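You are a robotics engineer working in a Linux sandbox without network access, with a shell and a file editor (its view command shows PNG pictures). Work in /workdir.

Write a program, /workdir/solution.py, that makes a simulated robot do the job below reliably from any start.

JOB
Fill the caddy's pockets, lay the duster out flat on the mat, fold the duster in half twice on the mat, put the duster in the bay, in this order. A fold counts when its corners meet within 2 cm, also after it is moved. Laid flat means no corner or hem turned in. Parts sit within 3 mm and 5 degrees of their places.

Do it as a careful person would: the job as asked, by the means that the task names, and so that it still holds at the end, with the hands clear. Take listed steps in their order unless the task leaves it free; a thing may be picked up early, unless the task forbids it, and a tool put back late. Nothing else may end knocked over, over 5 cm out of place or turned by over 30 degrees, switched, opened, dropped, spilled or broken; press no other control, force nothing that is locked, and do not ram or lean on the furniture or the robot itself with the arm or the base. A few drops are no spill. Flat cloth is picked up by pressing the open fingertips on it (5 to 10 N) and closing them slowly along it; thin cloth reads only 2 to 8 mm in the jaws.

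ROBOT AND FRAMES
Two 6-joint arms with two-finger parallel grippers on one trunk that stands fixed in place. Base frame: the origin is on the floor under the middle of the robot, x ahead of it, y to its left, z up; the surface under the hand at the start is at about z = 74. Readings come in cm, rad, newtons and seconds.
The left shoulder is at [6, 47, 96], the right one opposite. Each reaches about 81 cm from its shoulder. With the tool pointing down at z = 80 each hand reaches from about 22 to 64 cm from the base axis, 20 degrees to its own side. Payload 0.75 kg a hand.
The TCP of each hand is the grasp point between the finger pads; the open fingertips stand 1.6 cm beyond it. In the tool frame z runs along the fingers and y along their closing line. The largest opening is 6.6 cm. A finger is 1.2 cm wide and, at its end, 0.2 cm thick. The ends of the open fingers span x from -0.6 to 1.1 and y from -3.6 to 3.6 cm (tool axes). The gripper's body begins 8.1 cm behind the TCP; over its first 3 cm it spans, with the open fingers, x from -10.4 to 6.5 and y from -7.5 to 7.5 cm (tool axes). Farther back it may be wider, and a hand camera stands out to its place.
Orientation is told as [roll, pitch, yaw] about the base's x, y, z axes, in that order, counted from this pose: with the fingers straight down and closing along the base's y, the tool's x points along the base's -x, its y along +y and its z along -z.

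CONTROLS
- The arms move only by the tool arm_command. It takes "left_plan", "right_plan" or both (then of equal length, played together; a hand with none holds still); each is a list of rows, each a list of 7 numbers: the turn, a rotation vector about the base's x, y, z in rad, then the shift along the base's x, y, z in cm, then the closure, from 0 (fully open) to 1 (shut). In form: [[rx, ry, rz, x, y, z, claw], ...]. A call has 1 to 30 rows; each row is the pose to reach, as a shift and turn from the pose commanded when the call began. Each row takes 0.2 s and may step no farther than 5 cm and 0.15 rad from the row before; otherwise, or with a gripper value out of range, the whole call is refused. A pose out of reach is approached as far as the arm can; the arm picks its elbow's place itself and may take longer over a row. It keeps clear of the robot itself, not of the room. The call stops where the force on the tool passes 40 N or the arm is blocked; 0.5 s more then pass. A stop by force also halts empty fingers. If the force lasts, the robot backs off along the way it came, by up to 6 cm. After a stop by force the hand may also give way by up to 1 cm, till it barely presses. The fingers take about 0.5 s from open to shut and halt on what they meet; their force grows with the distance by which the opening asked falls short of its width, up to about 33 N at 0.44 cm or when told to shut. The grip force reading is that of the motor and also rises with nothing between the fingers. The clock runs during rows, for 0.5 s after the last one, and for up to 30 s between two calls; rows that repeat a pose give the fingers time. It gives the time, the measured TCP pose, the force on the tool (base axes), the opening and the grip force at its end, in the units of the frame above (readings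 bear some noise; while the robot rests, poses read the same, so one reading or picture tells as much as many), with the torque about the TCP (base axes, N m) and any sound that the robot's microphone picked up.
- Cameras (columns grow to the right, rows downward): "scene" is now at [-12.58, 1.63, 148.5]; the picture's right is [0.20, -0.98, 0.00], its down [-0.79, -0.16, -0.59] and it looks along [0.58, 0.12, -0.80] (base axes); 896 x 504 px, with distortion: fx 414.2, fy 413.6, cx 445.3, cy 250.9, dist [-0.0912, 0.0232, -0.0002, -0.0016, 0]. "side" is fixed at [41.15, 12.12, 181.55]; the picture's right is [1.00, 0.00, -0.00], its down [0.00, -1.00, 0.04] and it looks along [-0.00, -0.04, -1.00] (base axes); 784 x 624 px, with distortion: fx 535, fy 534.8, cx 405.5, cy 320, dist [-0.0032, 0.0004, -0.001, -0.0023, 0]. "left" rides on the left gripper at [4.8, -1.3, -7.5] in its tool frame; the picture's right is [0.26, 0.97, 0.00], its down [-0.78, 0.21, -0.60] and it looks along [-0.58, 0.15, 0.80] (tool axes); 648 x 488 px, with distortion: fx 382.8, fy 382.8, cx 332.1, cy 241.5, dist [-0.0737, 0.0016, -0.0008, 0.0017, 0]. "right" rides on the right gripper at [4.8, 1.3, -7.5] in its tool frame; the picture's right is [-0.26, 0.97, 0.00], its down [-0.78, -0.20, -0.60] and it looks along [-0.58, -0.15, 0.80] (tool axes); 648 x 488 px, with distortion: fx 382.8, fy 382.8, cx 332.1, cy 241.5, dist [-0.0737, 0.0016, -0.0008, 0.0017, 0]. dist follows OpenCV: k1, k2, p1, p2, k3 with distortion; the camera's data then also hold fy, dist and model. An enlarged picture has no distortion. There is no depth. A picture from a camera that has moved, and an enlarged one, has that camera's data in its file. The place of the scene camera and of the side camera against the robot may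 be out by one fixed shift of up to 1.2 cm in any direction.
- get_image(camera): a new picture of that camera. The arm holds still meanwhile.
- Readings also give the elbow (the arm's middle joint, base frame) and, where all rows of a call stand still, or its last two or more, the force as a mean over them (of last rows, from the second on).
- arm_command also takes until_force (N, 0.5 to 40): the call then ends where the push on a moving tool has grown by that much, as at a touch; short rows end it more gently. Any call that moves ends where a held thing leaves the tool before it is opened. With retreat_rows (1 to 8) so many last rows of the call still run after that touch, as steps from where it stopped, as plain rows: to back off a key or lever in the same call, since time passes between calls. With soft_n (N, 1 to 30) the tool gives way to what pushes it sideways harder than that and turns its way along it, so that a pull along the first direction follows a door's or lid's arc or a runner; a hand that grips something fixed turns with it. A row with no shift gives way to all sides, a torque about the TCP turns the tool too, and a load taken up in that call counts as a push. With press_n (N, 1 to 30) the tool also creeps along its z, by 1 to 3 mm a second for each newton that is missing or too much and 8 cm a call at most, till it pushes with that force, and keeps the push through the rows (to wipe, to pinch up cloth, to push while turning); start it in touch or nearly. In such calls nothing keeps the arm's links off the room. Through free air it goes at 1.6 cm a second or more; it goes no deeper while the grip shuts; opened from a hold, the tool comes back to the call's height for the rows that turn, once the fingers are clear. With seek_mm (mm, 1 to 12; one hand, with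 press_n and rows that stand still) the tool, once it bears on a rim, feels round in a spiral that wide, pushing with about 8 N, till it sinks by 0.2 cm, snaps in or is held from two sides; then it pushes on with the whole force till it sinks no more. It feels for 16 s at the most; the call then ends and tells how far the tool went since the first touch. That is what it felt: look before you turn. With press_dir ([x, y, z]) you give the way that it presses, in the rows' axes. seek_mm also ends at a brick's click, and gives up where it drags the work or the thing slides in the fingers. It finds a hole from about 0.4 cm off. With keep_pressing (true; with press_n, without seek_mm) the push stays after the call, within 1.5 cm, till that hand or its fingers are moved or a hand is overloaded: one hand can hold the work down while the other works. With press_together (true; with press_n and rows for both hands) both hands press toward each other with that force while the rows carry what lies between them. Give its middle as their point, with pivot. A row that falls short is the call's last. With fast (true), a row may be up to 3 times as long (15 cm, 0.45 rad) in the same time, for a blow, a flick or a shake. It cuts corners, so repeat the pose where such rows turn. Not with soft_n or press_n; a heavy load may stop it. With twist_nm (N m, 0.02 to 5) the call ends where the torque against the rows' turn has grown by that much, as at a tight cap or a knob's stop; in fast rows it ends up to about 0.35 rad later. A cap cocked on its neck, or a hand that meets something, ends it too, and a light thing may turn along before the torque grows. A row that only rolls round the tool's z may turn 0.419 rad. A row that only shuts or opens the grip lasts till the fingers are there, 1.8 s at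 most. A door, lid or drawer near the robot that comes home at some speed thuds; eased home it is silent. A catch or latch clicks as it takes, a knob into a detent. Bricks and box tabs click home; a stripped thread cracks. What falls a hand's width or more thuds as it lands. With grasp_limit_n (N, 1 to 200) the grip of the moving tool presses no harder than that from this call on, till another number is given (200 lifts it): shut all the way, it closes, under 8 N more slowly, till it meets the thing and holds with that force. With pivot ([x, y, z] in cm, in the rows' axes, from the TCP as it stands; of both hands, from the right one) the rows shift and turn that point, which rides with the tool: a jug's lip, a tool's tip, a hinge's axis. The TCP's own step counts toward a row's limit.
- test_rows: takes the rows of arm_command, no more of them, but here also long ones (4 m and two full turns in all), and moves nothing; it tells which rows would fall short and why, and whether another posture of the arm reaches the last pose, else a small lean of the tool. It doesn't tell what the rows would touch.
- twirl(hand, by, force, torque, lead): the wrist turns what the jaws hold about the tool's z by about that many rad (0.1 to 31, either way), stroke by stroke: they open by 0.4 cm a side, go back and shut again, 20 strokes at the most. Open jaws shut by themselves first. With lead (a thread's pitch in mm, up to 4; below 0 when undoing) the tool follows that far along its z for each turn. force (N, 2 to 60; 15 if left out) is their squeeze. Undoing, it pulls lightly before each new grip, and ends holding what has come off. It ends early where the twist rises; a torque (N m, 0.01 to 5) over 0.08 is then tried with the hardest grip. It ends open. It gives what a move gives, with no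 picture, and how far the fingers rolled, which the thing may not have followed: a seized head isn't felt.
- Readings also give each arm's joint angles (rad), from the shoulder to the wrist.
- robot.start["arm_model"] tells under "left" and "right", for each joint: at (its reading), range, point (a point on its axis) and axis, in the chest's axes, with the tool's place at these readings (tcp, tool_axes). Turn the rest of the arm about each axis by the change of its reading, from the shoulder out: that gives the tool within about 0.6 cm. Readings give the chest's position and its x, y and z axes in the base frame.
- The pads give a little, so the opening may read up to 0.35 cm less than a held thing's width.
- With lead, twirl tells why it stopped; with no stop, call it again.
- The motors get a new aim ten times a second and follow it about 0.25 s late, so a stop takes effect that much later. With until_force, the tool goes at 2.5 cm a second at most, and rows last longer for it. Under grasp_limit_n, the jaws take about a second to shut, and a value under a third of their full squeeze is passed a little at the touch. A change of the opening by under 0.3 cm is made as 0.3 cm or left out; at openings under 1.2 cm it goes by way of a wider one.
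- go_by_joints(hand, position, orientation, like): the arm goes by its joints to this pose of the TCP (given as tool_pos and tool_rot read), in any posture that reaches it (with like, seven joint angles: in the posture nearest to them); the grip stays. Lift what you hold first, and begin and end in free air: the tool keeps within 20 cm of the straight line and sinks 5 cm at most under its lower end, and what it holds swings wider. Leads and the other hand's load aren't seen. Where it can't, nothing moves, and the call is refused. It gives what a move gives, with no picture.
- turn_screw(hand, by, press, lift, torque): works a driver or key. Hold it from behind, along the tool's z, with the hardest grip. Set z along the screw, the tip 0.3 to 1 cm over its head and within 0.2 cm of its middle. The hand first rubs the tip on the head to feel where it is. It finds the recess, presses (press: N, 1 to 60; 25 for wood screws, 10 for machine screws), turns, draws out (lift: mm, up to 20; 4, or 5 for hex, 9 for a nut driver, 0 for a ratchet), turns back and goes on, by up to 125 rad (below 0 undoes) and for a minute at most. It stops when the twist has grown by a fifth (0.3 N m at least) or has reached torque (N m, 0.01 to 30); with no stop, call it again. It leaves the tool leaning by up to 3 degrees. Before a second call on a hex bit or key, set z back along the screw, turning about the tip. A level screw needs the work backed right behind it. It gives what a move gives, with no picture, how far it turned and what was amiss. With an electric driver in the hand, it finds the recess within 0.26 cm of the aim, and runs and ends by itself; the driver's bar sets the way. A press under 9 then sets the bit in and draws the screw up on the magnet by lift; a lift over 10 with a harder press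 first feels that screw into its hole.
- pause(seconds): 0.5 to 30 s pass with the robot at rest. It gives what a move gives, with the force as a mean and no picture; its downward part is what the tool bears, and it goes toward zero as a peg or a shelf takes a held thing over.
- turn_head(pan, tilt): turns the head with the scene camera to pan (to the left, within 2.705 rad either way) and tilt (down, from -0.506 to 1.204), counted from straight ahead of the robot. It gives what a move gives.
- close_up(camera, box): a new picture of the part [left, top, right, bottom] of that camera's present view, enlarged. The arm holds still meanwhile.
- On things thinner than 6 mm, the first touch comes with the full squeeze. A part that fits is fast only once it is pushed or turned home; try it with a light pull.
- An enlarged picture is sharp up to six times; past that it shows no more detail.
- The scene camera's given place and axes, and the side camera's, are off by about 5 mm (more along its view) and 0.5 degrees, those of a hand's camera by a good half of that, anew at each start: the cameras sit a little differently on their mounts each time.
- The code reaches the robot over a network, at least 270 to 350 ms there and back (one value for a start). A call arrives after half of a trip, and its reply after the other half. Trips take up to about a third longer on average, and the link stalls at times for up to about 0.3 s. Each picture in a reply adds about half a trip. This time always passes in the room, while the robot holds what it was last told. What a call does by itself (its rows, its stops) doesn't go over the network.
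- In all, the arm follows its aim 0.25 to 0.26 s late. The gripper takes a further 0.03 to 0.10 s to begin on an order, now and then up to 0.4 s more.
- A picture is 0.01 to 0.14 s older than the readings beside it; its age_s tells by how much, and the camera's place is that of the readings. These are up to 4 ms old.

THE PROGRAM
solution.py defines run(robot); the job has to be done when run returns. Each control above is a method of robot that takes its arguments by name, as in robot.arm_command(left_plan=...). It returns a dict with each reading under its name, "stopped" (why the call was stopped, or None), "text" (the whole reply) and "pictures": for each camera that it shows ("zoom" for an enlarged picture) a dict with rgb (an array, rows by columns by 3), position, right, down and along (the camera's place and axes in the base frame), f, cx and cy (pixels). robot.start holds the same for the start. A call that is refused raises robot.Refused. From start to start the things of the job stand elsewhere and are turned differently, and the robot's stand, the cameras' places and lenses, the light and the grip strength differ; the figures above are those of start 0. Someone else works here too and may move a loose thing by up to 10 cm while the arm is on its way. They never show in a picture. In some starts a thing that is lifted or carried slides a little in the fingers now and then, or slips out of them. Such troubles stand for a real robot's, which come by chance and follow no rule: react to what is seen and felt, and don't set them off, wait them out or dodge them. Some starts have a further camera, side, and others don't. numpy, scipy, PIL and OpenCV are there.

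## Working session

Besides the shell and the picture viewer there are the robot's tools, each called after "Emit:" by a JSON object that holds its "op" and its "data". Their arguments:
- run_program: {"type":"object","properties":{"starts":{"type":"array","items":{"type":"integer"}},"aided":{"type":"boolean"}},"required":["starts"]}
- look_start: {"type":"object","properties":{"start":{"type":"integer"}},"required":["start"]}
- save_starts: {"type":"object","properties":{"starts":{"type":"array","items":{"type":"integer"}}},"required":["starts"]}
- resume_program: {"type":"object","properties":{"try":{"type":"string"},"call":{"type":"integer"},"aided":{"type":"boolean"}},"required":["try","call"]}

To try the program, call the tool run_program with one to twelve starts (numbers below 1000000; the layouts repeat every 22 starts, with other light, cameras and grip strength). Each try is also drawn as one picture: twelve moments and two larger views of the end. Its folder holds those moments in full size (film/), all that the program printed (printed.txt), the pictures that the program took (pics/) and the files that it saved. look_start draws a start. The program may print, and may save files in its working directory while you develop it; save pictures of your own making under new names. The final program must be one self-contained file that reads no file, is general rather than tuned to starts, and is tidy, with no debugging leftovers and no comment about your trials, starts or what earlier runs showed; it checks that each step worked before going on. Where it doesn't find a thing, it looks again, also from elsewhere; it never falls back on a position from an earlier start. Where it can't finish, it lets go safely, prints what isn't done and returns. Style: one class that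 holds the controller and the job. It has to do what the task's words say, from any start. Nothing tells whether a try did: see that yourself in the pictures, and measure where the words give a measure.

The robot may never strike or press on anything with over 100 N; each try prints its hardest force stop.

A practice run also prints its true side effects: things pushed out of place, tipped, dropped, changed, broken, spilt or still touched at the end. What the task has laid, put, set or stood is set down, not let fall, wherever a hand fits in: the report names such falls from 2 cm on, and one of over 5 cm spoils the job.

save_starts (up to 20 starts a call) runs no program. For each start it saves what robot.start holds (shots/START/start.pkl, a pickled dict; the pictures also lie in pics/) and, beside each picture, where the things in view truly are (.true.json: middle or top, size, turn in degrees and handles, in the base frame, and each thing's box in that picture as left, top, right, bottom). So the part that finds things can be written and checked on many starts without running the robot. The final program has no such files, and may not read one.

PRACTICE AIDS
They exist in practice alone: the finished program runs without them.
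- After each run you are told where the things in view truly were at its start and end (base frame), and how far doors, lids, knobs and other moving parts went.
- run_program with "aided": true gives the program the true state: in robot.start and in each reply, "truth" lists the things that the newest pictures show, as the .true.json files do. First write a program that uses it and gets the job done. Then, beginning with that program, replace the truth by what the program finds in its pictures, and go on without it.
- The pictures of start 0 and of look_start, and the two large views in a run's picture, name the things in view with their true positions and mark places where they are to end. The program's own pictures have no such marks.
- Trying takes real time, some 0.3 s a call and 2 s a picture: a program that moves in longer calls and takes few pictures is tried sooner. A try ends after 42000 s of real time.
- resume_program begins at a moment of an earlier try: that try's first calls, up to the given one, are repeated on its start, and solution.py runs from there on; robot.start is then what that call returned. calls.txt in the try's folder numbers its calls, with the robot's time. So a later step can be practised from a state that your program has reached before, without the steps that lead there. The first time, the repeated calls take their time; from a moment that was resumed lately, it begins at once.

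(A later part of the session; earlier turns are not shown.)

Emit:
{"op": "run_program", "data": {"starts": [0,1,3,5,6,7,8,9,10,13,14,16], "aided": true}}

```text
start 0: the program ran to its end; ended at 1489 s after 635 calls; force stops 0; side effects: none; picture: runs/080_start0/film.png
truly, at the start (base frame, cm): lens cleaner bottle middle [36.2, -11.3, 78.8], turned 108.0 degrees; pocket line tester middle [55.9, -7.0, 77.4], turned 114.0 degrees; pocket torch middle [64.8, -9.5, 77.8], turned 106.0 degrees; fuse case middle [49.5, -1.9, 75.8], turned -173.0 degrees; spare lock relay middle [32.9, -1.9, 75.9], turned -49.0 degrees; spare push switch middle [61.8, -1.7, 75.8], turned -48.0 degrees; small screw pot middle [48.3, -7.9, 76.0], turned -175.0 degrees; duster middle [52.2, 37.5, 75.8], its own corners [[54.3, 45.8, 74.1], [52.8, 37.3, 74.1], [42.3, 27.7, 74.1], [60.6, 35.2, 74.1]], 27% lying open; mat top [49.6, 19.0, 74.0], turned -90.0 degrees; bay top [55.6, -27.5, 74.4], turned -90.0 degrees; service caddy middle [48.8, -27.5, 75.2], turned -90.0 degrees
truly, at the end (base frame, cm): lens cleaner bottle middle [42.7, -20.8, 79.2], turned 107.0 degrees; pocket line tester middle [42.7, -27.5, 77.8], turned -90.0 degrees; pocket torch middle [42.7, -34.3, 78.2], turned 29.0 degrees; fuse case middle [36.1, -20.1, 76.2], turned -90.0 degrees; spare lock relay middle [36.0, -25.4, 76.3], turned -90.0 degrees; spare push switch middle [36.0, -29.9, 76.2], turned 12.0 degrees; small screw pot middle [36.1, -34.9, 76.4], turned 34.0 degrees; duster middle [40.7, -3.5, 75.3], its own corners [[48.7, 7.7, 74.1], [40.3, -0.8, 75.0], [33.3, 1.6, 76.4], [51.0, 0.9, 74.2]], 34% lying open; mat top [49.6, 19.0, 74.0], turned -90.0 degrees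; bay top [55.7, -27.5, 74.4], turned -90.0 degrees; service caddy middle [48.9, -27.5, 75.2], turned -90.0 degrees

start 1: the program ran to its end; ended at 1361 s after 600 calls; force stops 0; side effects: none; picture: runs/080_start1/film.png
truly, at the start (base frame, cm): lens cleaner bottle middle [65.9, -10.8, 78.8], turned -152.0 degrees; pocket line tester middle [49.2, -17.9, 77.4], turned 159.0 degrees; pocket torch middle [50.5, -6.4, 77.8], turned -133.0 degrees; fuse case middle [41.7, -13.3, 75.8], turned 16.0 degrees; spare lock relay middle [34.7, -16.5, 75.9], turned -102.0 degrees; spare push switch middle [56.0, -7.5, 75.8], turned 24.0 degrees; small screw pot middle [43.7, -5.9, 76.0], turned -73.0 degrees; duster middle [46.2, 41.7, 75.7], its own corners [[47.1, 49.8, 74.1], [47.5, 42.3, 74.1], [40.0, 30.0, 74.1], [52.2, 40.5, 75.5]], 24% lying open; mat top [49.6, 14.0, 74.0], turned -90.0 degrees; bay top [55.6, -32.5, 74.4], turned -90.0 degrees; service caddy middle [48.8, -32.5, 75.2], turned -90.0 degrees
truly, at the end (base frame, cm): lens cleaner bottle middle [42.9, -25.7, 79.2], turned 133.0 degrees; pocket line tester middle [42.9, -32.4, 77.8], turned 89.0 degrees; pocket torch middle [42.9, -39.3, 78.2], turned 153.0 degrees; fuse case middle [36.3, -25.0, 76.2], turned 90.0 degrees; spare lock relay middle [36.2, -30.4, 76.3], turned 90.0 degrees; spare push switch middle [36.2, -34.9, 76.2], turned -6.0 degrees; small screw pot middle [36.3, -39.9, 76.4], turned 137.0 degrees; duster middle [41.2, 11.1, 74.5], its own corners [[50.6, -1.9, 74.2], [43.6, -3.8, 74.3], [47.4, 24.9, 74.1], [48.5, 23.1, 74.1]], 51% lying open; mat top [49.6, 14.0, 74.0], turned -90.0 degrees; bay top [55.9, -32.4, 74.4], turned -90.0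 degrees; service caddy middle [49.1, -32.4, 75.2], turned -90.0 degrees

start 3: the program ran to its end; ended at 1348 s after 591 calls; force stops 1, the hardest at 40 N; side effects: none; picture: runs/080_start3/film.png
truly, at the start (base frame, cm): lens cleaner bottle middle [57.7, -6.5, 78.8], turned 148.0 degrees; pocket line tester middle [34.4, -17.9, 77.4], turned 72.0 degrees; pocket torch middle [58.2, -14.6, 77.8], turned 102.0 degrees; fuse case middle [32.9, -11.2, 75.8], turned -15.0 degrees; spare lock relay middle [40.9, -9.8, 75.9], turned -101.0 degrees; spare push switch middle [65.4, -13.9, 75.8], turned -63.0 degrees; small screw pot middle [45.6, -17.2, 76.0], turned 21.0 degrees; duster middle [52.7, 37.3, 76.1], its own corners [[55.0, 45.1, 74.1], [53.0, 38.5, 74.1], [44.2, 28.7, 74.1], [57.8, 33.1, 76.4]], 24% lying open; mat top [49.6, 14.0, 74.0], turned -90.0 degrees; bay top [55.6, -32.5, 74.4], turned -90.0 degrees
truly, at the end (base frame, cm): lens cleaner bottle middle [42.6, -25.8, 79.2], turned 59.0 degrees; pocket line tester middle [42.7, -32.5, 77.8], turned 90.0 degrees; pocket torch middle [42.7, -39.4, 78.2], turned 42.0 degrees; fuse case middle [36.0, -25.2, 76.2], turned -90.0 degrees; spare lock relay middle [36.1, -30.5, 76.3], turned -90.0 degrees; spare push switch middle [36.0, -35.0, 76.2], turned -123.0 degrees; small screw pot middle [36.0, -40.0, 76.4], turned 52.0 degrees; duster middle [45.8, 2.8, 74.3], its own corners [[58.7, -12.8, 74.2], [29.9, -9.4, 74.1], [33.9, 19.3, 74.1], [58.8, 12.2, 76.8]], 89% lying open; mat top [49.6, 14.0, 74.0], turned -90.0 degrees; bay top [55.7, -32.5, 74.4], turned -90.0 degrees; service caddy middle [48.8, -32.6, 75.2], turned -90.0 degrees

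start 5: the program ran to its end; ended at 1399 s after 595 calls; force stops 0; side effects: none; picture: runs/080_start5/film.png
truly, at the start (base frame, cm): lens cleaner bottle middle [40.8, -6.6, 78.8], turned 50.0 degrees; pocket line tester middle [60.6, -12.1, 77.4], turned -82.0 degrees; pocket torch middle [66.1, -11.8, 77.8], turned 157.0 degrees; fuse case middle [33.2, -13.5, 75.8], turned 170.0 degrees; spare lock relay middle [58.1, -18.4, 75.9], turned 130.0 degrees; spare push switch middle [59.2, -5.6, 75.8], turned -170.0 degrees; small screw pot middle [47.3, -16.8, 76.1], turned -74.0 degrees; duster middle [53.5, 36.7, 76.1], its own corners [[56.6, 45.7, 74.1], [56.4, 36.4, 74.1], [46.2, 26.1, 74.1], [56.8, 31.8, 75.4]], 22% lying open; mat top [49.6, 14.0, 74.0], turned -90.0 degrees; bay top [55.6, -32.5, 74.4], turned -90.0 degrees
truly, at the end (base frame, cm): lens cleaner bottle middle [42.9, -25.5, 79.2], turned 52.0 degrees; pocket line tester middle [42.9, -32.3, 77.8], turned 90.0 degrees; pocket torch middle [42.9, -39.2, 78.2], turned 51.0 degrees; fuse case middle [36.4, -25.0, 76.2], turned -90.0 degrees; spare lock relay middle [36.4, -30.2, 76.3], turned -90.0 degrees; spare push switch middle [36.3, -34.7, 76.2], turned 161.0 degrees; small screw pot middle [36.2, -39.8, 76.4], turned 135.0 degrees; duster middle [46.0, 12.4, 74.2], its own corners [[33.4, -4.5, 74.5], [31.6, 22.5, 74.1], [58.3, 29.2, 74.1], [62.2, 0.9, 74.2]], 98% lying open; mat top [49.6, 14.0, 74.0], turned -90.0 degrees; bay top [55.9, -32.4, 74.4], turned -90.0 degrees; service caddy middle [49.1, -32.4, 75.2], turned -90.0 degrees

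start 6: the program ran to its end; ended at 1377 s after 599 calls; force stops 0; side effects: none; picture: runs/080_start6/film.png
truly, at the start (base frame, cm): lens cleaner bottle middle [55.9, -19.0, 78.8], turned -47.0 degrees; pocket line tester middle [63.9, -13.0, 77.4], turned 171.0 degrees; pocket torch middle [38.2, -18.5, 77.8], turned -133.0 degrees; fuse case middle [26.8, -19.7, 75.8], turned -63.0 degrees; spare lock relay middle [34.0, -12.8, 75.9], turned -172.0 degrees; spare push switch middle [54.7, -10.7, 75.8], turned -81.0 degrees; small screw pot middle [44.7, -15.7, 76.0], turned 146.0 degrees; duster middle [51.2, 34.7, 76.0], its own corners [[53.4, 42.4, 74.1], [51.2, 35.6, 74.1], [43.3, 24.2, 74.1], [58.2, 30.8, 74.1]], 24% lying open; mat top [44.6, 9.0, 74.0], turned -90.0 degrees; bay top [50.6, -37.5, 74.4], turned -90.0 degrees
truly, at the end (base frame, cm): lens cleaner bottle middle [37.6, -30.8, 79.2], turned -152.0 degrees; pocket line tester middle [37.6, -37.6, 77.8], turned -90.0 degrees; pocket torch middle [37.7, -44.4, 78.2], turned -133.0 degrees; fuse case middle [31.1, -30.2, 76.2], turned -90.0 degrees; spare lock relay middle [31.1, -35.5, 76.3], turned 90.0 degrees; spare push switch middle [31.0, -40.0, 76.2], turned 114.0 degrees; small screw pot middle [31.0, -45.0, 76.4], turned 41.0 degrees; duster middle [49.2, 1.5, 74.3], its own corners [[55.4, -13.1, 74.5], [35.5, -12.3, 74.1], [36.4, 16.4, 74.1], [57.0, 11.7, 74.2]], 80% lying open; mat top [44.6, 9.0, 74.0], turned -90.0 degrees; bay top [50.7, -37.5, 74.4], turned -90.0 degrees; service caddy middle [43.8, -37.5, 75.2], turned -90.0 degrees

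start 7: the program ran to its end; ended at 1681 s after 686 calls; force stops 0; side effects: none; picture: runs/080_start7/film.png
truly, at the start (base frame, cm): lens cleaner bottle middle [59.5, -10.6, 78.8], turned -138.0 degrees; pocket line tester middle [46.4, -14.8, 77.4], turned -9.0 degrees; pocket torch middle [38.8, -22.0, 77.8], turned -135.0 degrees; fuse case middle [52.8, -12.8, 75.8], turned 86.0 degrees; spare lock relay middle [37.9, -13.3, 75.9], turned 66.0 degrees; spare push switch middle [64.7, -23.0, 75.8], turned -119.0 degrees; small screw pot middle [51.3, -21.6, 76.1], turned -89.0 degrees; duster middle [53.2, 27.9, 76.1], its own corners [[57.1, 35.8, 74.1], [55.0, 26.6, 74.1], [46.3, 16.5, 74.1], [56.5, 23.4, 74.1]], 22% lying open; mat top [49.6, 9.0, 74.0], turned -90.0 degrees; bay top [55.6, -37.5, 74.4], turned -90.0 degrees
truly, at the end (base frame, cm): lens cleaner bottle middle [67.1, -11.4, 75.6], turned -99.0 degrees; pocket line tester middle [44.5, -16.3, 76.1], turned 121.0 degrees; pocket torch middle [38.8, -22.0, 77.8], turned -135.0 degrees; fuse case middle [50.4, -13.8, 75.6], turned 86.0 degrees; spare lock relay middle [37.5, -13.9, 75.9], turned 76.0 degrees; spare push switch middle [69.7, -14.7, 75.8], turned -120.0 degrees; small screw pot middle [36.0, -44.9, 76.5], turned -119.0 degrees; duster middle [42.2, 2.7, 74.8], its own corners [[59.9, -0.3, 74.1], [34.0, -11.8, 75.9], [44.1, 12.8, 76.1], [40.9, 8.6, 74.1]], 55% lying open; mat top [49.6, 9.0, 74.0], turned -90.0 degrees; bay top [55.7, -37.5, 74.4], turned -90.0 degrees; service caddy middle [48.8, -37.5, 75.2], turned -90.0 degrees

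start 8: the program ran to its end; ended at 1418 s after 629 calls; force stops 0; side effects: none; picture: runs/080_start8/film.png
truly, at the start (base frame, cm): lens cleaner bottle middle [50.0, -10.5, 78.8], turned 179.0 degrees; pocket line tester middle [63.9, -12.5, 77.4], turned -72.0 degrees; pocket torch middle [44.1, -19.7, 77.8], turned -94.0 degrees; fuse case middle [38.9, -22.4, 75.8], turned -79.0 degrees; spare lock relay middle [38.3, -14.9, 75.9], turned -90.0 degrees; spare push switch middle [57.1, -19.7, 75.8], turned -139.0 degrees; small screw pot middle [50.4, -20.1, 76.0], turned -29.0 degrees; duster middle [48.5, 27.8, 76.0], its own corners [[53.3, 33.2, 74.1], [48.1, 28.1, 74.1], [39.0, 18.5, 74.1], [52.0, 21.5, 74.3]], 21% lying open; mat top [44.6, 9.0, 74.0], turned -90.0 degrees; bay top [50.6, -37.5, 74.4], turned -90.0 degrees; service caddy middle [43.8, -37.5, 75.2], turned -90.0 degrees
truly, at the end (base frame, cm): lens cleaner bottle middle [37.5, -30.9, 79.2], turned 60.0 degrees; pocket line tester middle [37.5, -37.7, 77.8], turned 90.0 degrees; pocket torch middle [37.5, -44.4, 78.2], turned -97.0 degrees; fuse case middle [31.0, -30.2, 76.2], turned 90.0 degrees; spare lock relay middle [30.9, -35.5, 76.3], turned -90.0 degrees; spare push switch middle [30.9, -40.0, 76.2], turned 87.0 degrees; small screw pot middle [31.0, -45.1, 76.4], turned 61.0 degrees; duster middle [32.4, -2.6, 74.6], its own corners [[28.2, 17.8, 74.1], [47.6, -0.8, 74.1], [28.1, -22.3, 74.1], [37.9, -4.3, 74.1]], 58% lying open; mat top [44.6, 9.0, 74.0], turned -90.0 degrees; bay top [50.6, -37.6, 74.4], turned -90.0 degrees; service caddy middle [43.7, -37.6, 75.2], turned -90.0 degrees

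start 9: the program ran to its end; ended at 2469 s after 1669 calls; force stops 0; side effects: none; picture: runs/080_start9/film.png
truly, at the start (base frame, cm): lens cleaner bottle middle [56.5, -36.7, 78.8], turned 165.0 degrees; pocket line tester middle [27.2, -33.4, 77.4], turned 69.0 degrees; pocket torch middle [35.5, -31.1, 77.8], turned 45.0 degrees; fuse case middle [42.3, -34.2, 75.8], turned 6.0 degrees; spare lock relay middle [41.6, -25.8, 75.9], turned 62.0 degrees; spare push switch middle [48.1, -28.5, 75.8], turned -164.0 degrees; small screw pot middle [50.2, -36.2, 76.0], turned -158.0 degrees; duster middle [39.4, 13.9, 75.5], its own corners [[44.1, 20.2, 74.1], [40.2, 14.9, 74.1], [29.0, 5.1, 74.1], [29.5, 14.5, 74.1]], 28% lying open; mat top [39.6, -6.0, 74.0], turned -90.0 degrees; bay top [45.6, -52.5, 74.4], turned -90.0 degrees; service caddy middle [38.8, -52.5, 75.2], turned -90.0 degrees; leaflet middle [74.3, -35.7, 87.3], turned -87.0 degrees
truly, at the end (base frame, cm): lens cleaner bottle middle [32.7, -45.8, 79.2], turned 164.0 degrees; pocket line tester middle [32.7, -52.6, 77.8], turned 90.0 degrees; pocket torch middle [32.6, -59.4, 78.2], turned 44.0 degrees; fuse case middle [26.1, -45.2, 76.2], turned -90.0 degrees; spare lock relay middle [26.0, -50.5, 76.3], turned 90.0 degrees; spare push switch middle [26.0, -55.0, 76.2], turned 46.0 degrees; small screw pot middle [26.0, -59.9, 76.4], turned 171.0 degrees; duster middle [42.5, -3.0, 74.9], its own corners [[38.6, -6.9, 74.1], [55.5, 11.2, 74.9], [42.4, -2.2, 74.4], [29.8, -18.1, 74.1]], 58% lying open; mat top [39.6, -6.0, 74.0], turned -90.0 degrees; bay top [45.7, -52.5, 74.4], turned -90.0 degrees; sealed screw tub middle [81.6, 16.0, 77.2], turned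 -93.0 degrees; leaflet middle [74.3, -35.7, 87.3], turned -87.0 degrees; product box middle [80.6, 32.0, 77.0], turned -86.0 degrees; service caddy middle [38.8, -52.5, 75.2], turned -90.0 degrees

start 10: the program ran to its end; ended at 1319 s after 564 calls; force stops 0; side effects: none; picture: runs/080_start10/film.png
truly, at the start (base frame, cm): lens cleaner bottle middle [61.5, -38.7, 78.8], turned 29.0 degrees; pocket line tester middle [45.7, -34.6, 77.4], turned -109.0 degrees; pocket torch middle [37.1, -32.2, 77.8], turned -14.0 degrees; fuse case middle [31.1, -37.2, 75.8], turned 63.0 degrees; spare lock relay middle [45.7, -40.9, 75.9], turned -56.0 degrees; spare push switch middle [55.4, -42.5, 75.8], turned -163.0 degrees; small screw pot middle [39.2, -42.2, 76.0], turned -98.0 degrees; duster middle [38.5, 9.7, 75.9], its own corners [[43.8, 17.6, 74.1], [40.8, 9.6, 74.1], [26.8, 6.2, 74.1], [40.3, 2.4, 75.1]], 24% lying open; mat top [44.6, -11.0, 74.0], turned -90.0 degrees; bay top [50.6, -57.5, 74.4], turned -90.0 degrees; service caddy middle [43.8, -57.5, 75.2], turned -90.0 degrees
truly, at the end (base frame, cm): lens cleaner bottle middle [37.5, -50.8, 79.2], turned -92.0 degrees; pocket line tester middle [37.7, -57.5, 77.8], turned -90.0 degrees; pocket torch middle [37.6, -64.4, 78.2], turned -15.0 degrees; fuse case middle [31.0, -50.1, 76.2], turned -91.0 degrees; spare lock relay middle [31.0, -55.5, 76.3], turned 90.0 degrees; spare push switch middle [31.0, -60.0, 76.2], turned 91.0 degrees; small screw pot middle [30.9, -64.9, 76.4], turned -38.0 degrees; duster middle [51.4, 1.3, 74.2], its own corners [[38.2, -13.1, 74.6], [57.5, -13.6, 74.3], [56.4, 14.7, 74.5], [38.5, 15.0, 74.1]], 80% lying open; mat top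 [44.6, -11.0, 74.0], turned -90.0 degrees; bay top [50.7, -57.5, 74.4], turned -90.0 degrees; service caddy middle [43.8, -57.5, 75.2], turned -90.0 degrees

start 13: the program ran to its end; ended at 1457 s after 630 calls; force stops 0; side effects: none; picture: runs/080_start13/film.png
truly, at the start (base frame, cm): lens cleaner bottle middle [37.5, -38.2, 78.8], turned -21.0 degrees; pocket line tester middle [43.2, -41.3, 77.4], turned -94.0 degrees; pocket torch middle [62.9, -43.1, 77.8], turned -32.0 degrees; fuse case middle [31.1, -31.7, 75.8], turned 34.0 degrees; spare lock relay middle [45.8, -33.5, 75.9], turned 110.0 degrees; spare push switch middle [60.8, -34.4, 75.8], turned -40.0 degrees; small screw pot middle [27.8, -39.3, 76.0], turned -7.0 degrees; duster middle [50.4, 15.9, 75.9], its own corners [[53.9, 23.5, 74.1], [53.9, 15.9, 74.1], [42.9, 4.3, 74.1], [55.6, 15.5, 74.6]], 24% lying open; mat top [44.6, -11.0, 74.0], turned -90.0 degrees; bay top [50.6, -57.5, 74.4], turned -90.0 degrees; service caddy middle [43.8, -57.5, 75.2], turned -90.0 degrees
truly, at the end (base frame, cm): lens cleaner bottle middle [37.6, -50.8, 79.2], turned -21.0 degrees; pocket line tester middle [37.6, -57.6, 77.8], turned -90.0 degrees; pocket torch middle [37.6, -64.4, 78.2], turned -137.0 degrees; fuse case middle [31.0, -50.1, 76.2], turned -91.0 degrees; spare lock relay middle [31.0, -55.4, 76.3], turned 90.0 degrees; spare push switch middle [30.9, -59.9, 76.2], turned 50.0 degrees; small screw pot middle [30.9, -64.9, 76.4], turned -82.0 degrees; duster middle [43.7, -3.1, 74.3], its own corners [[27.7, -6.0, 74.6], [51.1, 10.4, 74.1], [51.6, 10.6, 74.1], [28.6, -2.9, 74.1]], 49% lying open; mat top [44.6, -11.0, 74.0], turned -90.0 degrees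; bay top [50.6, -57.5, 74.4], turned -90.0 degrees; service caddy middle [43.8, -57.5, 75.2], turned -90.0 degrees

start 14: the program ran to its end; ended at 1429 s after 603 calls; force stops 0; side effects: none; picture: runs/080_start14/film.png
truly, at the start (base frame, cm): lens cleaner bottle middle [22.9, -17.9, 78.8], turned 139.0 degrees; pocket line tester middle [35.0, -18.8, 77.4], turned 17.0 degrees; pocket torch middle [52.2, -17.6, 77.8], turned 60.0 degrees; fuse case middle [26.5, -24.2, 75.8], turned 11.0 degrees; spare lock relay middle [56.8, -26.5, 75.9], turned 84.0 degrees; spare push switch middle [44.8, -15.5, 75.8], turned -152.0 degrees; small screw pot middle [35.6, -26.9, 76.1], turned -70.0 degrees; duster middle [43.9, 25.0, 75.7], its own corners [[46.9, 32.7, 74.1], [45.3, 23.6, 74.1], [36.9, 13.8, 74.1], [46.8, 16.6, 75.0]], 20% lying open; mat top [39.6, 4.0, 74.0], turned -90.0 degrees; bay top [45.6, -42.5, 74.4], turned -90.0 degrees; service caddy middle [38.8, -42.5, 75.2], turned -90.0 degrees; leaflet middle [71.9, -21.0, 87.3], turned -97.0 degrees
truly, at the end (base frame, cm): lens cleaner bottle middle [32.7, -35.8, 79.2], turned 140.0 degrees; pocket line tester middle [32.7, -42.6, 77.8], turned -90.0 degrees; pocket torch middle [32.6, -49.4, 78.2], turned -75.0 degrees; fuse case middle [26.0, -35.2, 76.2], turned 90.0 degrees; spare lock relay middle [26.1, -40.5, 76.3], turned -90.0 degrees; spare push switch middle [26.0, -44.9, 76.2], turned 148.0 degrees; small screw pot middle [26.1, -49.9, 76.4], turned 140.0 degrees; duster middle [42.5, 0.9, 74.6], its own corners [[42.0, 4.6, 74.1], [28.4, -12.8, 74.1], [56.8, -7.9, 74.4], [56.4, 11.9, 74.4]], 66% lying open; mat top [39.6, 4.0, 74.0], turned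 -90.0 degrees; bay top [45.7, -42.5, 74.4], turned -90.0 degrees; service caddy middle [38.8, -42.5, 75.2], turned -90.0 degrees

start 16: the program ran to its end; ended at 1354 s after 599 calls; force stops 0; side effects: none; picture: runs/080_start16/film.png
truly, at the start (base frame, cm): lens cleaner bottle middle [29.9, -28.0, 78.8], turned -121.0 degrees; pocket line tester middle [24.9, -36.0, 77.4], turned 55.0 degrees; pocket torch middle [54.7, -33.1, 77.8], turned -50.0 degrees; fuse case middle [22.1, -28.8, 75.8], turned 62.0 degrees; spare lock relay middle [42.2, -36.0, 75.9], turned -58.0 degrees; spare push switch middle [48.0, -27.8, 75.8], turned 69.0 degrees; small screw pot middle [41.6, -26.9, 76.1], turned -113.0 degrees; duster middle [43.1, 17.9, 75.9], its own corners [[47.3, 25.4, 74.1], [42.8, 18.2, 74.1], [32.7, 9.8, 74.1], [48.9, 13.4, 74.1]], 24% lying open; mat top [39.6, -6.0, 74.0], turned -90.0 degrees; bay top [45.6, -52.5, 74.4], turned -90.0 degrees; service caddy middle [38.8, -52.5, 75.2], turned -90.0 degrees
truly, at the end (base frame, cm): lens cleaner bottle middle [32.6, -45.8, 79.2], turned -120.0 degrees; pocket line tester middle [32.6, -52.6, 77.8], turned 90.0 degrees; pocket torch middle [32.6, -59.3, 78.2], turned -50.0 degrees; fuse case middle [26.0, -45.2, 76.2], turned 89.0 degrees; spare lock relay middle [26.1, -50.5, 76.3], turned 90.0 degrees; spare push switch middle [26.0, -54.9, 76.2], turned -80.0 degrees; small screw pot middle [26.0, -60.0, 76.4], turned 67.0 degrees; duster middle [39.5, 1.4, 74.7], its own corners [[32.1, 15.7, 74.1], [30.1, -10.8, 74.1], [55.3, -10.8, 74.1], [44.3, 13.7, 74.1]], 68% lying open; mat top [39.6, -6.0, 74.0], turned -90.0 degrees; bay top [45.7, -52.5, 74.4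], turned -90.0 degrees; service caddy middle [38.8, -52.5, 75.2], turned -90.0 degrees
```

```bash
cd /workdir; for n in 0 1 3 5 6 7 8 9 10 13 14 16; do echo "== $n"; grep -E "PARTS|FOLD1|strip|FOLD2|GRIP|ERR fold2|packet|SCOOP|ERR bay|RESULT|END|Traceback|Error" runs/080_start$n/log.txt | cut -c1-130 | head -40; done
```

```text
== 0
[168|p44|t364|r804] PARTS True
[257|p53|t572|r1875] FOLD1 A
[272|p54|t616|r2046]   strip 4.7 (False, True)
[445|p65|t1012|r4242] FOLD1 B
[459|p66|t1052|r4507]   strip 2.8 (True, True)
[528|p71|t1212|r5497] FOLD1 A
[543|p72|t1247|r5628]   strip 1.7 (True, True)
[555|p74|t1278|r5713] FOLD2 A
[577|p77|t1343|r5958]   GRIP True
[587|p79|t1366|r6055] ERR fold2 max 2.4 top 3.0 [2.11 0.87] [2.31 0.47] [ 1.89 -0.53]
[587|p79|t1366|r6055]   packet (True, True)
[608|p83|t1418|r6193] SCOOP True
[619|p85|t1439|r6283] ERR bay max 3.0 top 2.6 [-0.19  0.5 ] [0.01 0.6 ] [ 1.59 -1.02]
[622|p87|t1442|r6290] RESULT False mat 2.4 bay 3.0
[635|p88|t1489|r6545] END
== 1
[128|p35|t290|r608] PARTS True
[358|p51|t819|r3735] FOLD1 B
[372|p52|t853|r3943]   strip 3.3 (False, True)
[444|p58|t1012|r4933] FOLD1 A
[459|p59|t1048|r5174]   strip 2.5 (False, True)
[566|p66|t1282|r6223] FOLD1 B
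[580|p67|t1316|r6363]   strip 6.8 (False, True)
[600|p68|t1361|r6597] END
== 3
[132|p34|t280|r585] PARTS True
[591|p60|t1348|r6631] END
== 5
[148|p38|t321|r702] PARTS True
[244|p46|t534|r1852] FOLD1 B
[258|p47|t568|r1968]   strip 1.9 (True, True)
[276|p50|t614|r2072] FOLD2 B
[304|p55|t672|r2338]   GRIP True
[314|p57|t696|r2454] ERR fold2 max 4.6 top 2.1 [ 3.39 -1.71] [ 4.4  -1.12] [ 2.19 -2.11]
[314|p57|t696|r2454]   packet (True, False)
[595|p73|t1399|r6734] END
== 6
[125|p33|t268|r580] PARTS True
[321|p47|t704|r2956] FOLD1 A
[335|p48|t744|r3206]   strip 2.3 (True, True)
[599|p63|t1377|r6647] END
== 7
[234|p85|t624|r1230] PARTS False
[560|p108|t1376|r5437] FOLD1 B
[574|p109|t1409|r5562]   strip 1.6 (True, True)
[586|p111|t1439|r5645] FOLD2 A
[626|p118|t1526|r5963]   GRIP False
[627|p119|t1526|r5964] FOLD2 B
[667|p126|t1627|r6391]   GRIP False
[686|p128|t1680|r6710] END
== 8
[195|p52|t404|r895] PARTS True
[395|p64|t862|r3350] FOLD1 A
[411|p65|t904|r3581]   strip 1.2 (True, True)
[423|p67|t935|r3677] FOLD2 B
[453|p72|t996|r4095]   GRIP True
[462|p74|t1017|r4272] ERR fold2 max 5.7 top 2.7 [4.15 3.95] [2.88 1.93] [2.58 1.93]
[462|p74|t1017|r4272]   packet (False, True)
[629|p83|t1418|r6792] END
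== 9
[137|p37|t254|r561] PARTS True
[234|p44|t487|r1776] FOLD1 B
[247|p45|t518|r1915]   strip 0.3 (False, True)
[265|p48|t564|r2009] FOLD2 B
[298|p53|t676|r2563]   GRIP True
[307|p55|t697|r2729] ERR fold2 max 3.2 top 2.4 [1.9  0.09] [ 2.   -0.11] [-0.49  1.9 ]
[307|p55|t697|r2729]   packet (True, True)
[1669|p90|t2469|r6536] END
== 10
[120|p36|t251|r513] PARTS True
[481|p58|t1126|r5777] FOLD1 A
[495|p59|t1161|r5899]   strip 1.4 (False, True)
[564|p64|t1319|r6571] END
== 13
[123|p36|t234|r484] PARTS True
[201|p42|t408|r1561] FOLD1 B
[214|p43|t445|r1722]   strip 1.3 (True, True)
[226|p45|t476|r1801] FOLD2 A
[246|p48|t536|r2003]   GRIP True
[256|p50|t558|r2088] ERR fold2 max 3.1 top 3.9 [ 2.61 -1.48] [ 2.91 -1.08] [ 0.6 -0.5]
[256|p50|t558|r2088]   packet (True, True)
[323|p56|t716|r2850] FOLD1 A
[338|p57|t752|r3068]   strip 1.3 (True, True)
[350|p59|t782|r3179] FOLD2 B
[378|p64|t848|r3501]   GRIP True
[387|p66|t868|r3619] ERR fold2 max 7.6 top 2.2 [ 2.3  -0.48] [ 3.54 -6.58] [ 2.71 -0.88]
[387|p66|t868|r3619]   packet (True, True)
[428|p70|t962|r4307] FOLD1 B
[442|p71|t996|r4514]   strip 1.6 (True, True)
[454|p73|t1027|r4626] FOLD2 A
[476|p76|t1075|r4862]   GRIP True
[485|p78|t1096|r5018] ERR fold2 max 5.1 top 2.1 [ 2.71 -1.48] [-0.31  1.6 ] [-1.01  1.69]
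[485|p78|t1096|r5018]   packet (False, True)
[548|p83|t1245|r5817] FOLD1 A
[563|p84|t1280|r5959]   strip 1.6 (True, True)
[575|p86|t1311|r6029] FOLD2 B
[595|p89|t1367|r6233]   GRIP True
[605|p91|t1389|r6335] ERR fold2 max 4.7 top 2.0 [ 1.9  -0.39] [-1.62  2.49] [-1.52  2.79]
[605|p91|t1389|r6335]   packet (False, True)
[630|p93|t1457|r6814] END
== 14
[134|p36|t282|r604] PARTS True
[236|p43|t542|r1988] FOLD1 A
[250|p44|t578|r2122]   strip 1.3 (True, True)
[262|p46|t610|r2192] FOLD2 B
[294|p51|t674|r2480]   GRIP True
[303|p53|t696|r2691] ERR fold2 max 3.7 top 1.9 [0.5 0.5] [0.7 3.5] [-1.   2.4]
[303|p53|t696|r2691]   packet (False, True)
[406|p60|t931|r4106] FOLD1 B
[419|p61|t969|r4363]   strip 5.2 (False, True)
[444|p63|t1023|r4710] FOLD1 A
[458|p64|t1058|r4920]   strip 1.3 (True, True)
[470|p66|t1090|r5053] FOLD2 A
[490|p69|t1139|r5273]   GRIP True
[499|p71|t1162|r5415] ERR fold2 max 2.4 top 2.7 [1.6 0.4] [2.  0.1] [-0.1 -1. ]
[499|p71|t1162|r5415]   packet (True, True)
[523|p75|t1223|r5600] SCOOP False
[526|p78|t1223|r5605] RESULT False mat 2.4 bay 6.9
[603|p81|t1428|r6799] END
== 16
[155|p42|t314|r686] PARTS True
[452|p58|t977|r4577] FOLD1 B
[471|p59|t1036|r4951]   strip 3.2 (False, True)
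[497|p62|t1089|r5222] FOLD1 A
[516|p63|t1140|r5527]   strip 2.8 (False, True)
[599|p68|t1354|r6702] END
```

```bash
cd /workdir; for n in 0 5 8 9 13 14; do echo "== $n"; awk '/ERR fold1/{print} /FOLD2/{p=1} p&&/FOLD2|ERR|up | H /{print} /packet/{p=0}' runs/080_start$n/log.txt | grep -v "ERR hang" | cut -d']' -f2- | cut -c1-120; done; ls dev; ls runs | tail -45 | tr '\n' ' '
```

```text
== 0
 ERR fold1 [-4.03 -2.04 -1.4 ] [-1.32 -1.18 -1.6 ] top 2.6
 ERR fold1 [-0.69  0.51 -0.7 ] [ 0.59 -1.01 -2.6 ] top 2.7
 ERR fold1 [-0.81 -0.49 -0.1 ] [-0.41 -0.79 -1.4 ] top 2.0
 FOLD2 A
 ERR ridge max 27.5 top 2.4 [-0.8   0.31] [26.4   0.02] [26.7  -0.28]
   up l [48.22 15.57 76.51] o=0.29 g=33.2 r [48.37  4.99 75.88] o=0.42 g=33.1
 ERR held max 22.1 top 4.4 [-0.02 -1.2 ] [21.99 -0.51] [22.09 -1.12]
    H [11.34 12.74 12.84 12.44] width 11.4
 ERR fold2 max 2.4 top 3.0 [2.11 0.87] [2.31 0.47] [ 1.89 -0.53]
== 5
 ERR fold1 [-0.2  1.   0.1] [ 0.7 -0.7 -1.6] top 1.7
 FOLD2 B
 ERR ridge max 26.2 top 3.3 [-1.2 -1.1] [25.  -0.1] [22.8  -1.09]
   up l [48.08 14.95 76.27] o=0.34 g=29.9 r [48.17  4.35 75.75] o=1.11 g=28.8
 ERR held max 25.5 top 5.4 [-1.3  -1.09] [24.2 -0.6] [21.99 -1.59]
   up r [47.7   5.61 76.69] o=0.31 g=30.2
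 ERR held max 23.0 top 5.9 [-1.2 -0.9] [21.8  -1.09] [19.79 -1.78]
    H [10.87 12.77 13.27 11.07] width 10.0
 ERR fold2 max 4.6 top 2.1 [ 3.39 -1.71] [ 4.4  -1.12] [ 2.19 -2.11]
== 8
 ERR fold1 [-0.91  0.79 -0.3 ] [-0.31  0.7  -0.5 ] top 2.0
 FOLD2 B
 ERR ridge max 23.0 top 4.2 [-1.01  0.49] [21.22  6.46] [20.63  5.75]
   up l [42.33  9.94 76.48] o=0.27 g=32.5 r [44.41 -0.42 75.95] o=0.3 g=33.1
 ERR held max 21.7 top 5.6 [-1.01  0.89] [20.45  4.05] [19.76  3.54]
   up l [43.08 10.05 76.74] o=0.3 g=33.1
 ERR held max 21.3 top 5.5 [-0.81  1.09] [20.36  3.15] [19.67  2.84]
    H [10.5 12.9 11.5 10.4] width 11.2
 ERR fold2 max 5.7 top 2.7 [4.15 3.95] [2.88 1.93] [2.58 1.93]
== 9
 ERR fold1 [-0.3  0.1 -0.1] [-0.3  0.1 -0.1] top 0.9
 FOLD2 B
 ERR ridge max 27.6 top 2.9 [-1.   0.7] [26.6   0.81] [24.61  1.91]
   up l [40.97  2.86 76.16] o=1.2 g=30.9 r [40.54 -7.76 76.77] o=0.36 g=31.9
 ERR held max 25.0 top 6.1 [-0.6  0.5] [24.3  -1.38] [22.8  -0.08]
   up l [41.57  1.86 76.12] o=0.38 g=32.1
 ERR held max 21.6 top 6.5 [-0.3  0.6] [21.09 -2.57] [19.6  -1.07]
    H [11.25 12.05 11.55  8.75] width 10.5
 ERR fold2 max 3.2 top 2.4 [1.9  0.09] [ 2.   -0.11] [-0.49  1.9 ]
== 13
 ERR fold1 [-0.1 -0.1 -0.2] [-1.   -0.71 -0.3 ] top 1.9
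 FOLD2 A
 ERR ridge max 27.0 top 2.7 [0.1 0.1] [26.92 -2.42] [25.31 -1.43]
   up l [42.4   1.64 76.13] o=0.36 g=28.1 r [41.53 -8.83 76.51] o=0.29 g=28.1
 ERR held max 24.7 top 4.5 [-1.7  -0.51] [22.82 -3.55] [20.52 -2.36]
    H [10.97 12.97 13.37 10.57] width 11.3
 ERR fold2 max 3.1 top 3.9 [ 2.61 -1.48] [ 2.91 -1.08] [ 0.6 -0.5]
 ERR fold1 [-0.8   0.09 -0.2 ] [-1.3  -0.21 -0.1 ] top 2.0
 FOLD2 B
 ERR ridge max 23.1 top 3.6 [-0.4 -0.4] [22.61 -1.85] [22.11 -1.15]
   up l [42.08  1.4  76.09] o=0.24 g=27.8 r [41.65 -9.19 76.37] o=0.26 g=28.4
 ERR held max 22.2 top 5.3 [-0.5 -0.3] [21.62 -2.25] [20.31 -0.96]
   up l [42.61  0.31 76.06] o=0.31 g=28.3 r [40.85 -9.31 76.74] o=0.29 g=28.4
 ERR held max 22.2 top 5.2 [-0.8  -0.21] [20.64 -5.86] [19.13 -3.97]
    H [ 9.2 10.9 13.1 10.7] width 10.6
 ERR fold2 max 7.6 top 2.2 [ 2.3  -0.48] [ 3.54 -6.58] [ 2.71 -0.88]
 ERR fold1 [-0.21  1.1  -1.1 ] [ 0.3  0.  -1.4] top 1.6
 FOLD2 A
 ERR ridge max 27.2 top 2.6 [-1.1   0.09] [26.1   0.68] [25.9   0.17]
   up l [41.83  1.65 76.75] o=0.34 g=27.9 r [41.9  -9.15 76.79] o=0.36 g=28.2
 ERR held max 24.3 top 4.7 [-1.7  -0.21] [22.48  2.55] [22.49  2.15]
    H [12.43 15.03 11.53 10.43] width 11.6
 ERR fold2 max 5.1 top 2.1 [ 2.71 -1.48] [-0.31  1.6 ] [-1.01  1.69]
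 ERR fold1 [-1.31  0.79  0.4 ] [-0.8  -0.01 -0.2 ] top 1.9
 FOLD2 B
 ERR ridge max 24.5 top 3.4 [-1.5  -0.31] [23.   -0.65] [23.   -0.35]
   up l [43.3   1.57 76.03] o=0.43 g=27.6 r [41.1  -8.23 76.36] o=0.36 g=28.0
 ERR held max 21.4 top 5.6 [-1.1  -0.01] [20.11 -1.36] [20.31 -1.06]
    H [11.27 12.77  8.87  8.67] width 10.8
 ERR fold2 max 4.7 top 2.0 [ 1.9  -0.39] [-1.62  2.49] [-1.52  2.79]
== 14
 ERR fold1 [-1.2  0.4  0.1] [-0.7 -0.1 -0.2] top 2.0
 FOLD2 B
 ERR ridge max 25.8 top 2.7 [-0.2  0.4] [25.6   1.02] [23.5  -0.08]
   up l [40.91  8.68 76.99] o=0.98 g=29.1 r [41.29 -2.08 76.45] o=0.88 g=27.4
 ERR held max 24.8 top 4.9 [-0.2  0.4] [24.5   2.42] [22.5   1.22]
   up l [41.66  8.85 77.08] o=0.38 g=33.0 r [40.65 -0.72 76.97] o=0.59 g=15.7
 ERR held max 23.3 top 5.7 [0.1 0.2] [23.3   0.52] [21.2  -0.48]
    H [12.4 12.5 12.5 10.1] width 10.4
 ERR fold2 max 3.7 top 1.9 [0.5 0.5] [0.7 3.5] [-1.   2.4]
 ERR fold1 [-4.5 -2.6 -0.4] [-2.1  1.   0. ] top 3.2
 ERR fold1 [-1.2  0.4 -0.4] [-0.9 -0.  -0.2] top 2.0
 FOLD2 A
 ERR ridge max 27.8 top 2.5 [-0.3  0.7] [27.5  -0.48] [25.7  -1.18]
   up l [41.05  8.69 76.47] o=0.32 g=33.0 r [40.85 -1.82 76.44] o=0.35 g=32.7
 ERR held max 24.8 top 4.5 [-0.5  0.5] [24.3   0.32] [22.1  -0.78]
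    H [12.35 13.35 13.45 10.85] width 11.3
 ERR fold2 max 2.4 top 2.7 [1.6 0.4] [2.  0.1] [-0.1 -1. ]
__pycache__
all.py
b_044.py
build.py
byv.py
cal.pkl
cl.py
cl2.py
cl3.py
corner.py
crep.py
dbg.py
ear.py
f1tab.py
f_044.py
f_052.py
f_078.py
f_old.py
fake.py
full.py
job.py
job_050.py
job_052.py
last.py
lib.py
mk.py
multi.py
pa.py
pick.py
ps.py
pv.py
q1.py
q10.py
q11.py
q2.py
q3.py
q4.py
q5.py
q6.py
q7.py
q8.py
q9.py
r1.py
r10.py
r2.py
r3.py
r4.py
r5.py
r6.py
r7.py
r8.py
r9.py
rep.py
sf.py
sheet.py
show.sh
st2.py
states.py
t1.py
t10.py
t11.py
t12.py
t13.py
t14.py
t15.py
t16.py
t17.py
t18.py
t19.py
t2.py
t20.py
t21.py
t22.py
t23.py
t24.py
t25.py
t26.py
t27.py
t28.py
t29.py
t3.py
t30.py
t31.py
t32.py
t4.py
t5.py
t6.py
t7.py
t8.py
t9.py
tipdata.py
u1.py
vis0.py
x1.py
x2.py
x3.py
x4.py
y1.py
z1.py
z2.py
z3.py
z4.py
052_start3 052_start5 052_start6 052_start7 052_start8 052_start9 053_start9 054_start9 055_start9 056_start9 057_start9 058_start9 059_start9 060_start9 061_start9 062_start9 063_start9 064_start9 065_start9 066_start9 067_start9 068_start9 069_start9 070_start9 071_start9 072_start9 073_start9 074_start9 075_start9 076_start9 077_start9 078_start9 079_start9 080_start0 080_start1 080_start10 080_start13 080_start14 080_start16 080_start3 080_start5 080_start6 080_start7 080_start8 080_start9 
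```

```bash
cd /workdir; ls -ltr dev/*.py | awk '{printf "%s %s %s; ",$8,$9,$5}' | sed 's#dev/##g'; echo; for r in $(seq 53 76); do d=runs/0${r}_start9; echo "$r $(stat -c %y $d/log.txt | cut -c12-16) $(grep -E "ERR" $d/log.txt | cut -d']' -f2- | cut -c5-90 | tail -2 | tr '\n' '|')"; done
```

```text
16:37 sheet.py 1033; 16:42 lib.py 6038; 16:42 multi.py 486; 16:55 vis0.py 5118; 16:58 build.py 137; 17:05 t6.py 449; 17:05 t7.py 390; 17:07 cl.py 2275; 19:10 last.py 416; 19:12 cl2.py 9449; 19:37 t8.py 1052; 19:38 t9.py 1078; 19:42 t10.py 856; 20:06 t11.py 737; 20:22 t12.py 965; 20:22 t13.py 786; 20:23 tipdata.py 2723; 20:25 t14.py 926; 21:23 pick.py 417; 21:31 t1.py 872; 21:37 t4.py 768; 21:40 t5.py 482; 22:25 t2.py 568; 22:30 t15.py 652; 22:31 t16.py 1011; 22:31 t17.py 225; 22:47 t18.py 869; 22:47 t19.py 961; 22:47 t20.py 508; 22:47 t21.py 785; 22:47 t22.py 1768; 22:49 t23.py 854; 22:52 pa.py 1861; 22:52 t3.py 1248; 22:53 pv.py 1922; 22:53 rep.py 1197; 23:16 t24.py 726; 23:17 t25.py 634; 00:10 ear.py 987; 02:11 t26.py 864; 02:26 t27.py 1084; 02:29 f_old.py 16711; 03:00 states.py 1758; 03:00 corner.py 813; 03:00 full.py 1114; 03:01 t28.py 1066; 04:49 st2.py 583; 04:56 t29.py 1356; 04:57 t30.py 704; 05:10 fake.py 1720; 05:11 x1.py 7073; 06:19 crep.py 911; 06:23 ps.py 944; 06:29 x2.py 8712; 09:18 byv.py 840; 09:23 t31.py 1150; 09:23 t32.py 655; 09:33 x3.py 7525; 12:47 f1tab.py 1230; 13:17 x4.py 14940; 14:37 y1.py 817; 17:23 f_044.py 24548; 17:23 b_044.py 7043; 17:23 job_050.py 93706; 18:17 cl3.py 1985; 18:18 job_052.py 98966; 18:18 z1.py 5460; 20:43 z2.py 4859; 21:31 mk.py 1147; 21:32 dbg.py 4644; 21:34 z3.py 2932; 21:50 z4.py 2921; 22:12 q1.py 1709; 22:29 q2.py 1642; 22:40 q3.py 1184; 22:47 q4.py 2036; 22:56 q5.py 2474; 23:02 q6.py 1220; 23:10 q7.py 1403; 23:15 q8.py 767;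 23:24 q9.py 915; 23:38 q10.py 1500; 23:55 q11.py 534; 00:09 f_052.py 27722; 00:10 r1.py 4601; 00:18 all.py 1111; 00:21 r2.py 2612; 00:56 r3.py 3003; 01:06 r4.py 2409; 01:19 r5.py 1805; 01:30 r6.py 1281; 01:43 r7.py 1362; 01:53 r8.py 2614; 02:02 r9.py 1428; 02:18 r10.py 1866; 02:35 f_078.py 29933; 03:48 sf.py 1387; 03:51 u1.py 5076; 03:51 job.py 105677; 
53 21:30  downbay max 4.8 top 4.1 | inL [-0.59  1.7   0.8 ] | inR [-2.99  3.31  1.9 ] | outR [-| bay max 4.8 top 4.0 | inL [-0.59  1.7   0.8 ] | inR [-2.99  3.31  1.9 ] | outR [-1.  |
54 21:45  down max 4.8 top 3.6 z4 3.6 | L3 [-0.6 -1.  -3.4] | L2 [ 2.21  1.99 -3.4 ] | L1 [ 2.2| corner max 4.4 top 2.8 z4 0.3 | L3 [-1.8  -0.29 -0.2 ] | L2 [ 1.01  2.8  -0.1 ] | L1 |
55 22:02  downb max 5.4 top 4.2 z3 0.5 | L4 [-2.    0.41  0.3 ] | L2 [-1.3 -0.3  0. ] | L1 [ 1.| bay max 5.6 top 4.5 z3 0.5 | L4 [-1.9   0.41  0.3 ] | L2 [-1.3 -0.3  0. ] | L1 [ 1.69|
56 22:24  p0.0 d8 r0.3 l0.0  max 6.2 top 4.2 | inL [-0.9  0.4  0. ] | inR [-3.91 -2.59  0.  ] || free max 6.3 top 3.9 | inL [-0.9  0.4  0. ] | inR [-4.01 -2.79  0.  ] | outR [-3.72 -|
57 22:36  low max 6.3 top 5.1 | inL [-0.7  0.1  0. ] | inR [-3.52 -4.89  1.9 ] | outR [-2.01 -3| free max 5.4 top 4.1 | inL [-0.7  0.1  0. ] | inR [-2.51 -3.29  3.5 ] | outR [-0.7  1|
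58 22:44  up max 12.7 top 8.7 | inL [-0.7 -0.3 -0.1] | inR [-4.17  8.31  8.5 ] | outR [2.21 3.9| moved max 14.6 top 5.1 | inL [-0.8 -0.5 -0.1] | inR [-2.45 14.01  0.5 ] | outR [3.91 |
59 22:52  downbay max 5.5 top 3.7 | inL [-0.9  1.4 -0.1] | inR [-0.7  1.1  0.5] | outR [-3.49  | bay max 5.5 top 3.3 | inL [-0.9  1.3 -0.1] | inR [-0.7  1.2  0.3] | outR [-3.49  3.81|
60 23:00  slid 2 max 5.5 top 4.5 | inL [-0.8  0.5  0. ] | inR [-2.    0.61  0.7 ] | outR [-3.99| end max 5.5 top 4.5 | inL [-0.8  0.5  0. ] | inR [-2.    0.61  0.7 ] | outR [-3.99  3|
61 23:08  up max 24.3 top 4.3 | inL [-0.2  0.3 -0.1] | inR [ -0.08 -24.    -0.1 ] | outR [  0.7| hang max 6.2 top 21.7 | inL [ 0.7 -1.3 -0.3] | inR [-0.91 -4.1  -4.5 ] | outR [ 0.08 |
62 23:14  downbay max 16.8 top 4.7 | inL [-3.76 12.51 -2.8 ] | inR [-7.49  3.53 -2.8 ] | outR [| bay max 16.5 top 4.6 | inL [-3.66 12.31 -2.5 ] | inR [-7.49  3.33 -2.5 ] | outR [-0.4|
63 23:23  downbay max 1.3 top 4.1 | inL [-0.1  0.4 -0.1] | inR [-0.2  0.7 -0.3] | outR [ 0.5 -0| bay max 1.4 top 2.5 | inL [-0.2  0.3 -0.1] | inR [-0.3  0.6 -0.3] | outR [ 0.5 -0.5 -|
64 23:33  r-.5 down max 6.9 top 5.0 | inL [ 0.81  2.3  -0.7 ] | inR [-0.09  2.7  -0.7 ] | outR | free max 6.9 top 5.0 | inL [ 0.51  2.   -0.6 ] | inR [-0.29  2.4  -0.6 ] | outR [ 4.9|
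65 23:54  phi.8 down max 8.6 top 13.1 | inL [-0.5  0.5 -0.2] | inR [-2.4  -0.09 -0.2 ] | outR [| free max 9.7 top 3.6 | inL [-1.49  1.71  0.1 ] | inR [-3.4   0.51  0.  ] | outR [ 2.6|
66 00:06  phi-.4 down max 2.0 top 4.6 | inL [ 0.6 -0.1 -0.1] | inR [ 0.4 -0.3 -0.2] | outR [ 1.| free max 2.0 top 2.0 | inL [ 0.7 -0.1 -0.1] | inR [ 0.4 -0.2 -0.3] | outR [ 1.5  -1.3|
67 00:18  down max 8.8 top 5.0 | inL [-0.49  1.5  -0.6 ] | inR [-1.21 -1.6  -0.6 ] | outR [-8.1| fold2 max 8.9 top 3.4 | inL [-0.7  1.4 -0.4] | inR [-1.11 -1.8  -0.5 ] | outR [-8.11 |
68 00:26  down max 8.9 top 4.8 | inL [-0.01 -3.8  -0.5 ] | inR [-0.62 -6.7  -0.5 ] | outR [-1.7| free max 7.7 top 4.8 | inL [-0.61 -3.1  -1.4 ] | inR [-1.92 -5.29 -1.3 ] | outR [-3.0|
69 00:46  turned max 29.3 top 1.7 | inL [-0.1 -0.8 -0.1] | inR [ 23.64 -17.28  -0.1 ] | outR [ |
70 00:54  free max 8.7 top 3.0 | inL [ 2.78 -5.21  0.  ] | inR [ 4.88 -5.52  1.8 ] | outR [-0.3| turned max 8.8 top 2.8 | inL [5.21 3.38 0.3 ] | inR [5.92 4.38 2.  ] | outR [-1.3 -0.|
71 01:03  down max 3.6 top 4.3 | inL [ 2.4  -1.11  0.  ] | inR [ 3.4  -0.11  0.  ] | outR [3.6 | free max 4.1 top 2.8 | inL [ 2.9  -1.11  0.  ] | inR [ 4.1  -0.41  0.  ] | outR [2.2 |
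72 01:17  F out steep roll max 6.6 top 3.9 | inL [-0.7  1.1 -0.2] | inR [-0.59  3.1  -0.9 ] | o| free max 6.7 top 3.0 | inL [-0.7  1.1 -0.6] | inR [-0.59  3.2  -1.1 ] | outR [ 3.42  |
73 01:29  low max 6.1 top 5.8 | inL [ 2.1  -1.21  0.  ] | inR [3.1  1.09 0.  ] | outR [-0.79  4| free max 5.9 top 2.9 | inL [ 2.1  -1.11  0.  ] | inR [3.1  1.19 0.  ] | outR [-0.79  |
74 01:42  down max 4.2 top 3.5 | inL [ 1.  -1.1 -0.1] | inR [ 3.89 -1.61 -0.1 ] | outR [ 3.   -| free max 4.1 top 4.0 | inL [ 1.1 -1.2  0. ] | inR [ 3.8  -1.41  0.2 ] | outR [ 2.8  -|
75 01:51  down max 9.9 top 3.4 | inL [ 0.18 -5.7   0.  ] | inR [ 7.48 -6.43  0.1 ] | outR [3.4 | free max 9.7 top 3.7 | inL [ 0.18 -5.6   0.  ] | inR [ 7.58 -6.03  0.2 ] | outR [2.51|
76 01:59  down max 5.0 top 16.0 | inL [-0.51 -2.   -0.4 ] | inR [ 0.59 -2.8  -3.8 ] | outR [ 0.| free max 10.8 top 7.9 | inL [ 1.98 -4.61  0.4 ] | inR [ 3.87 -8.61  0.  ] | outR [  3|
```

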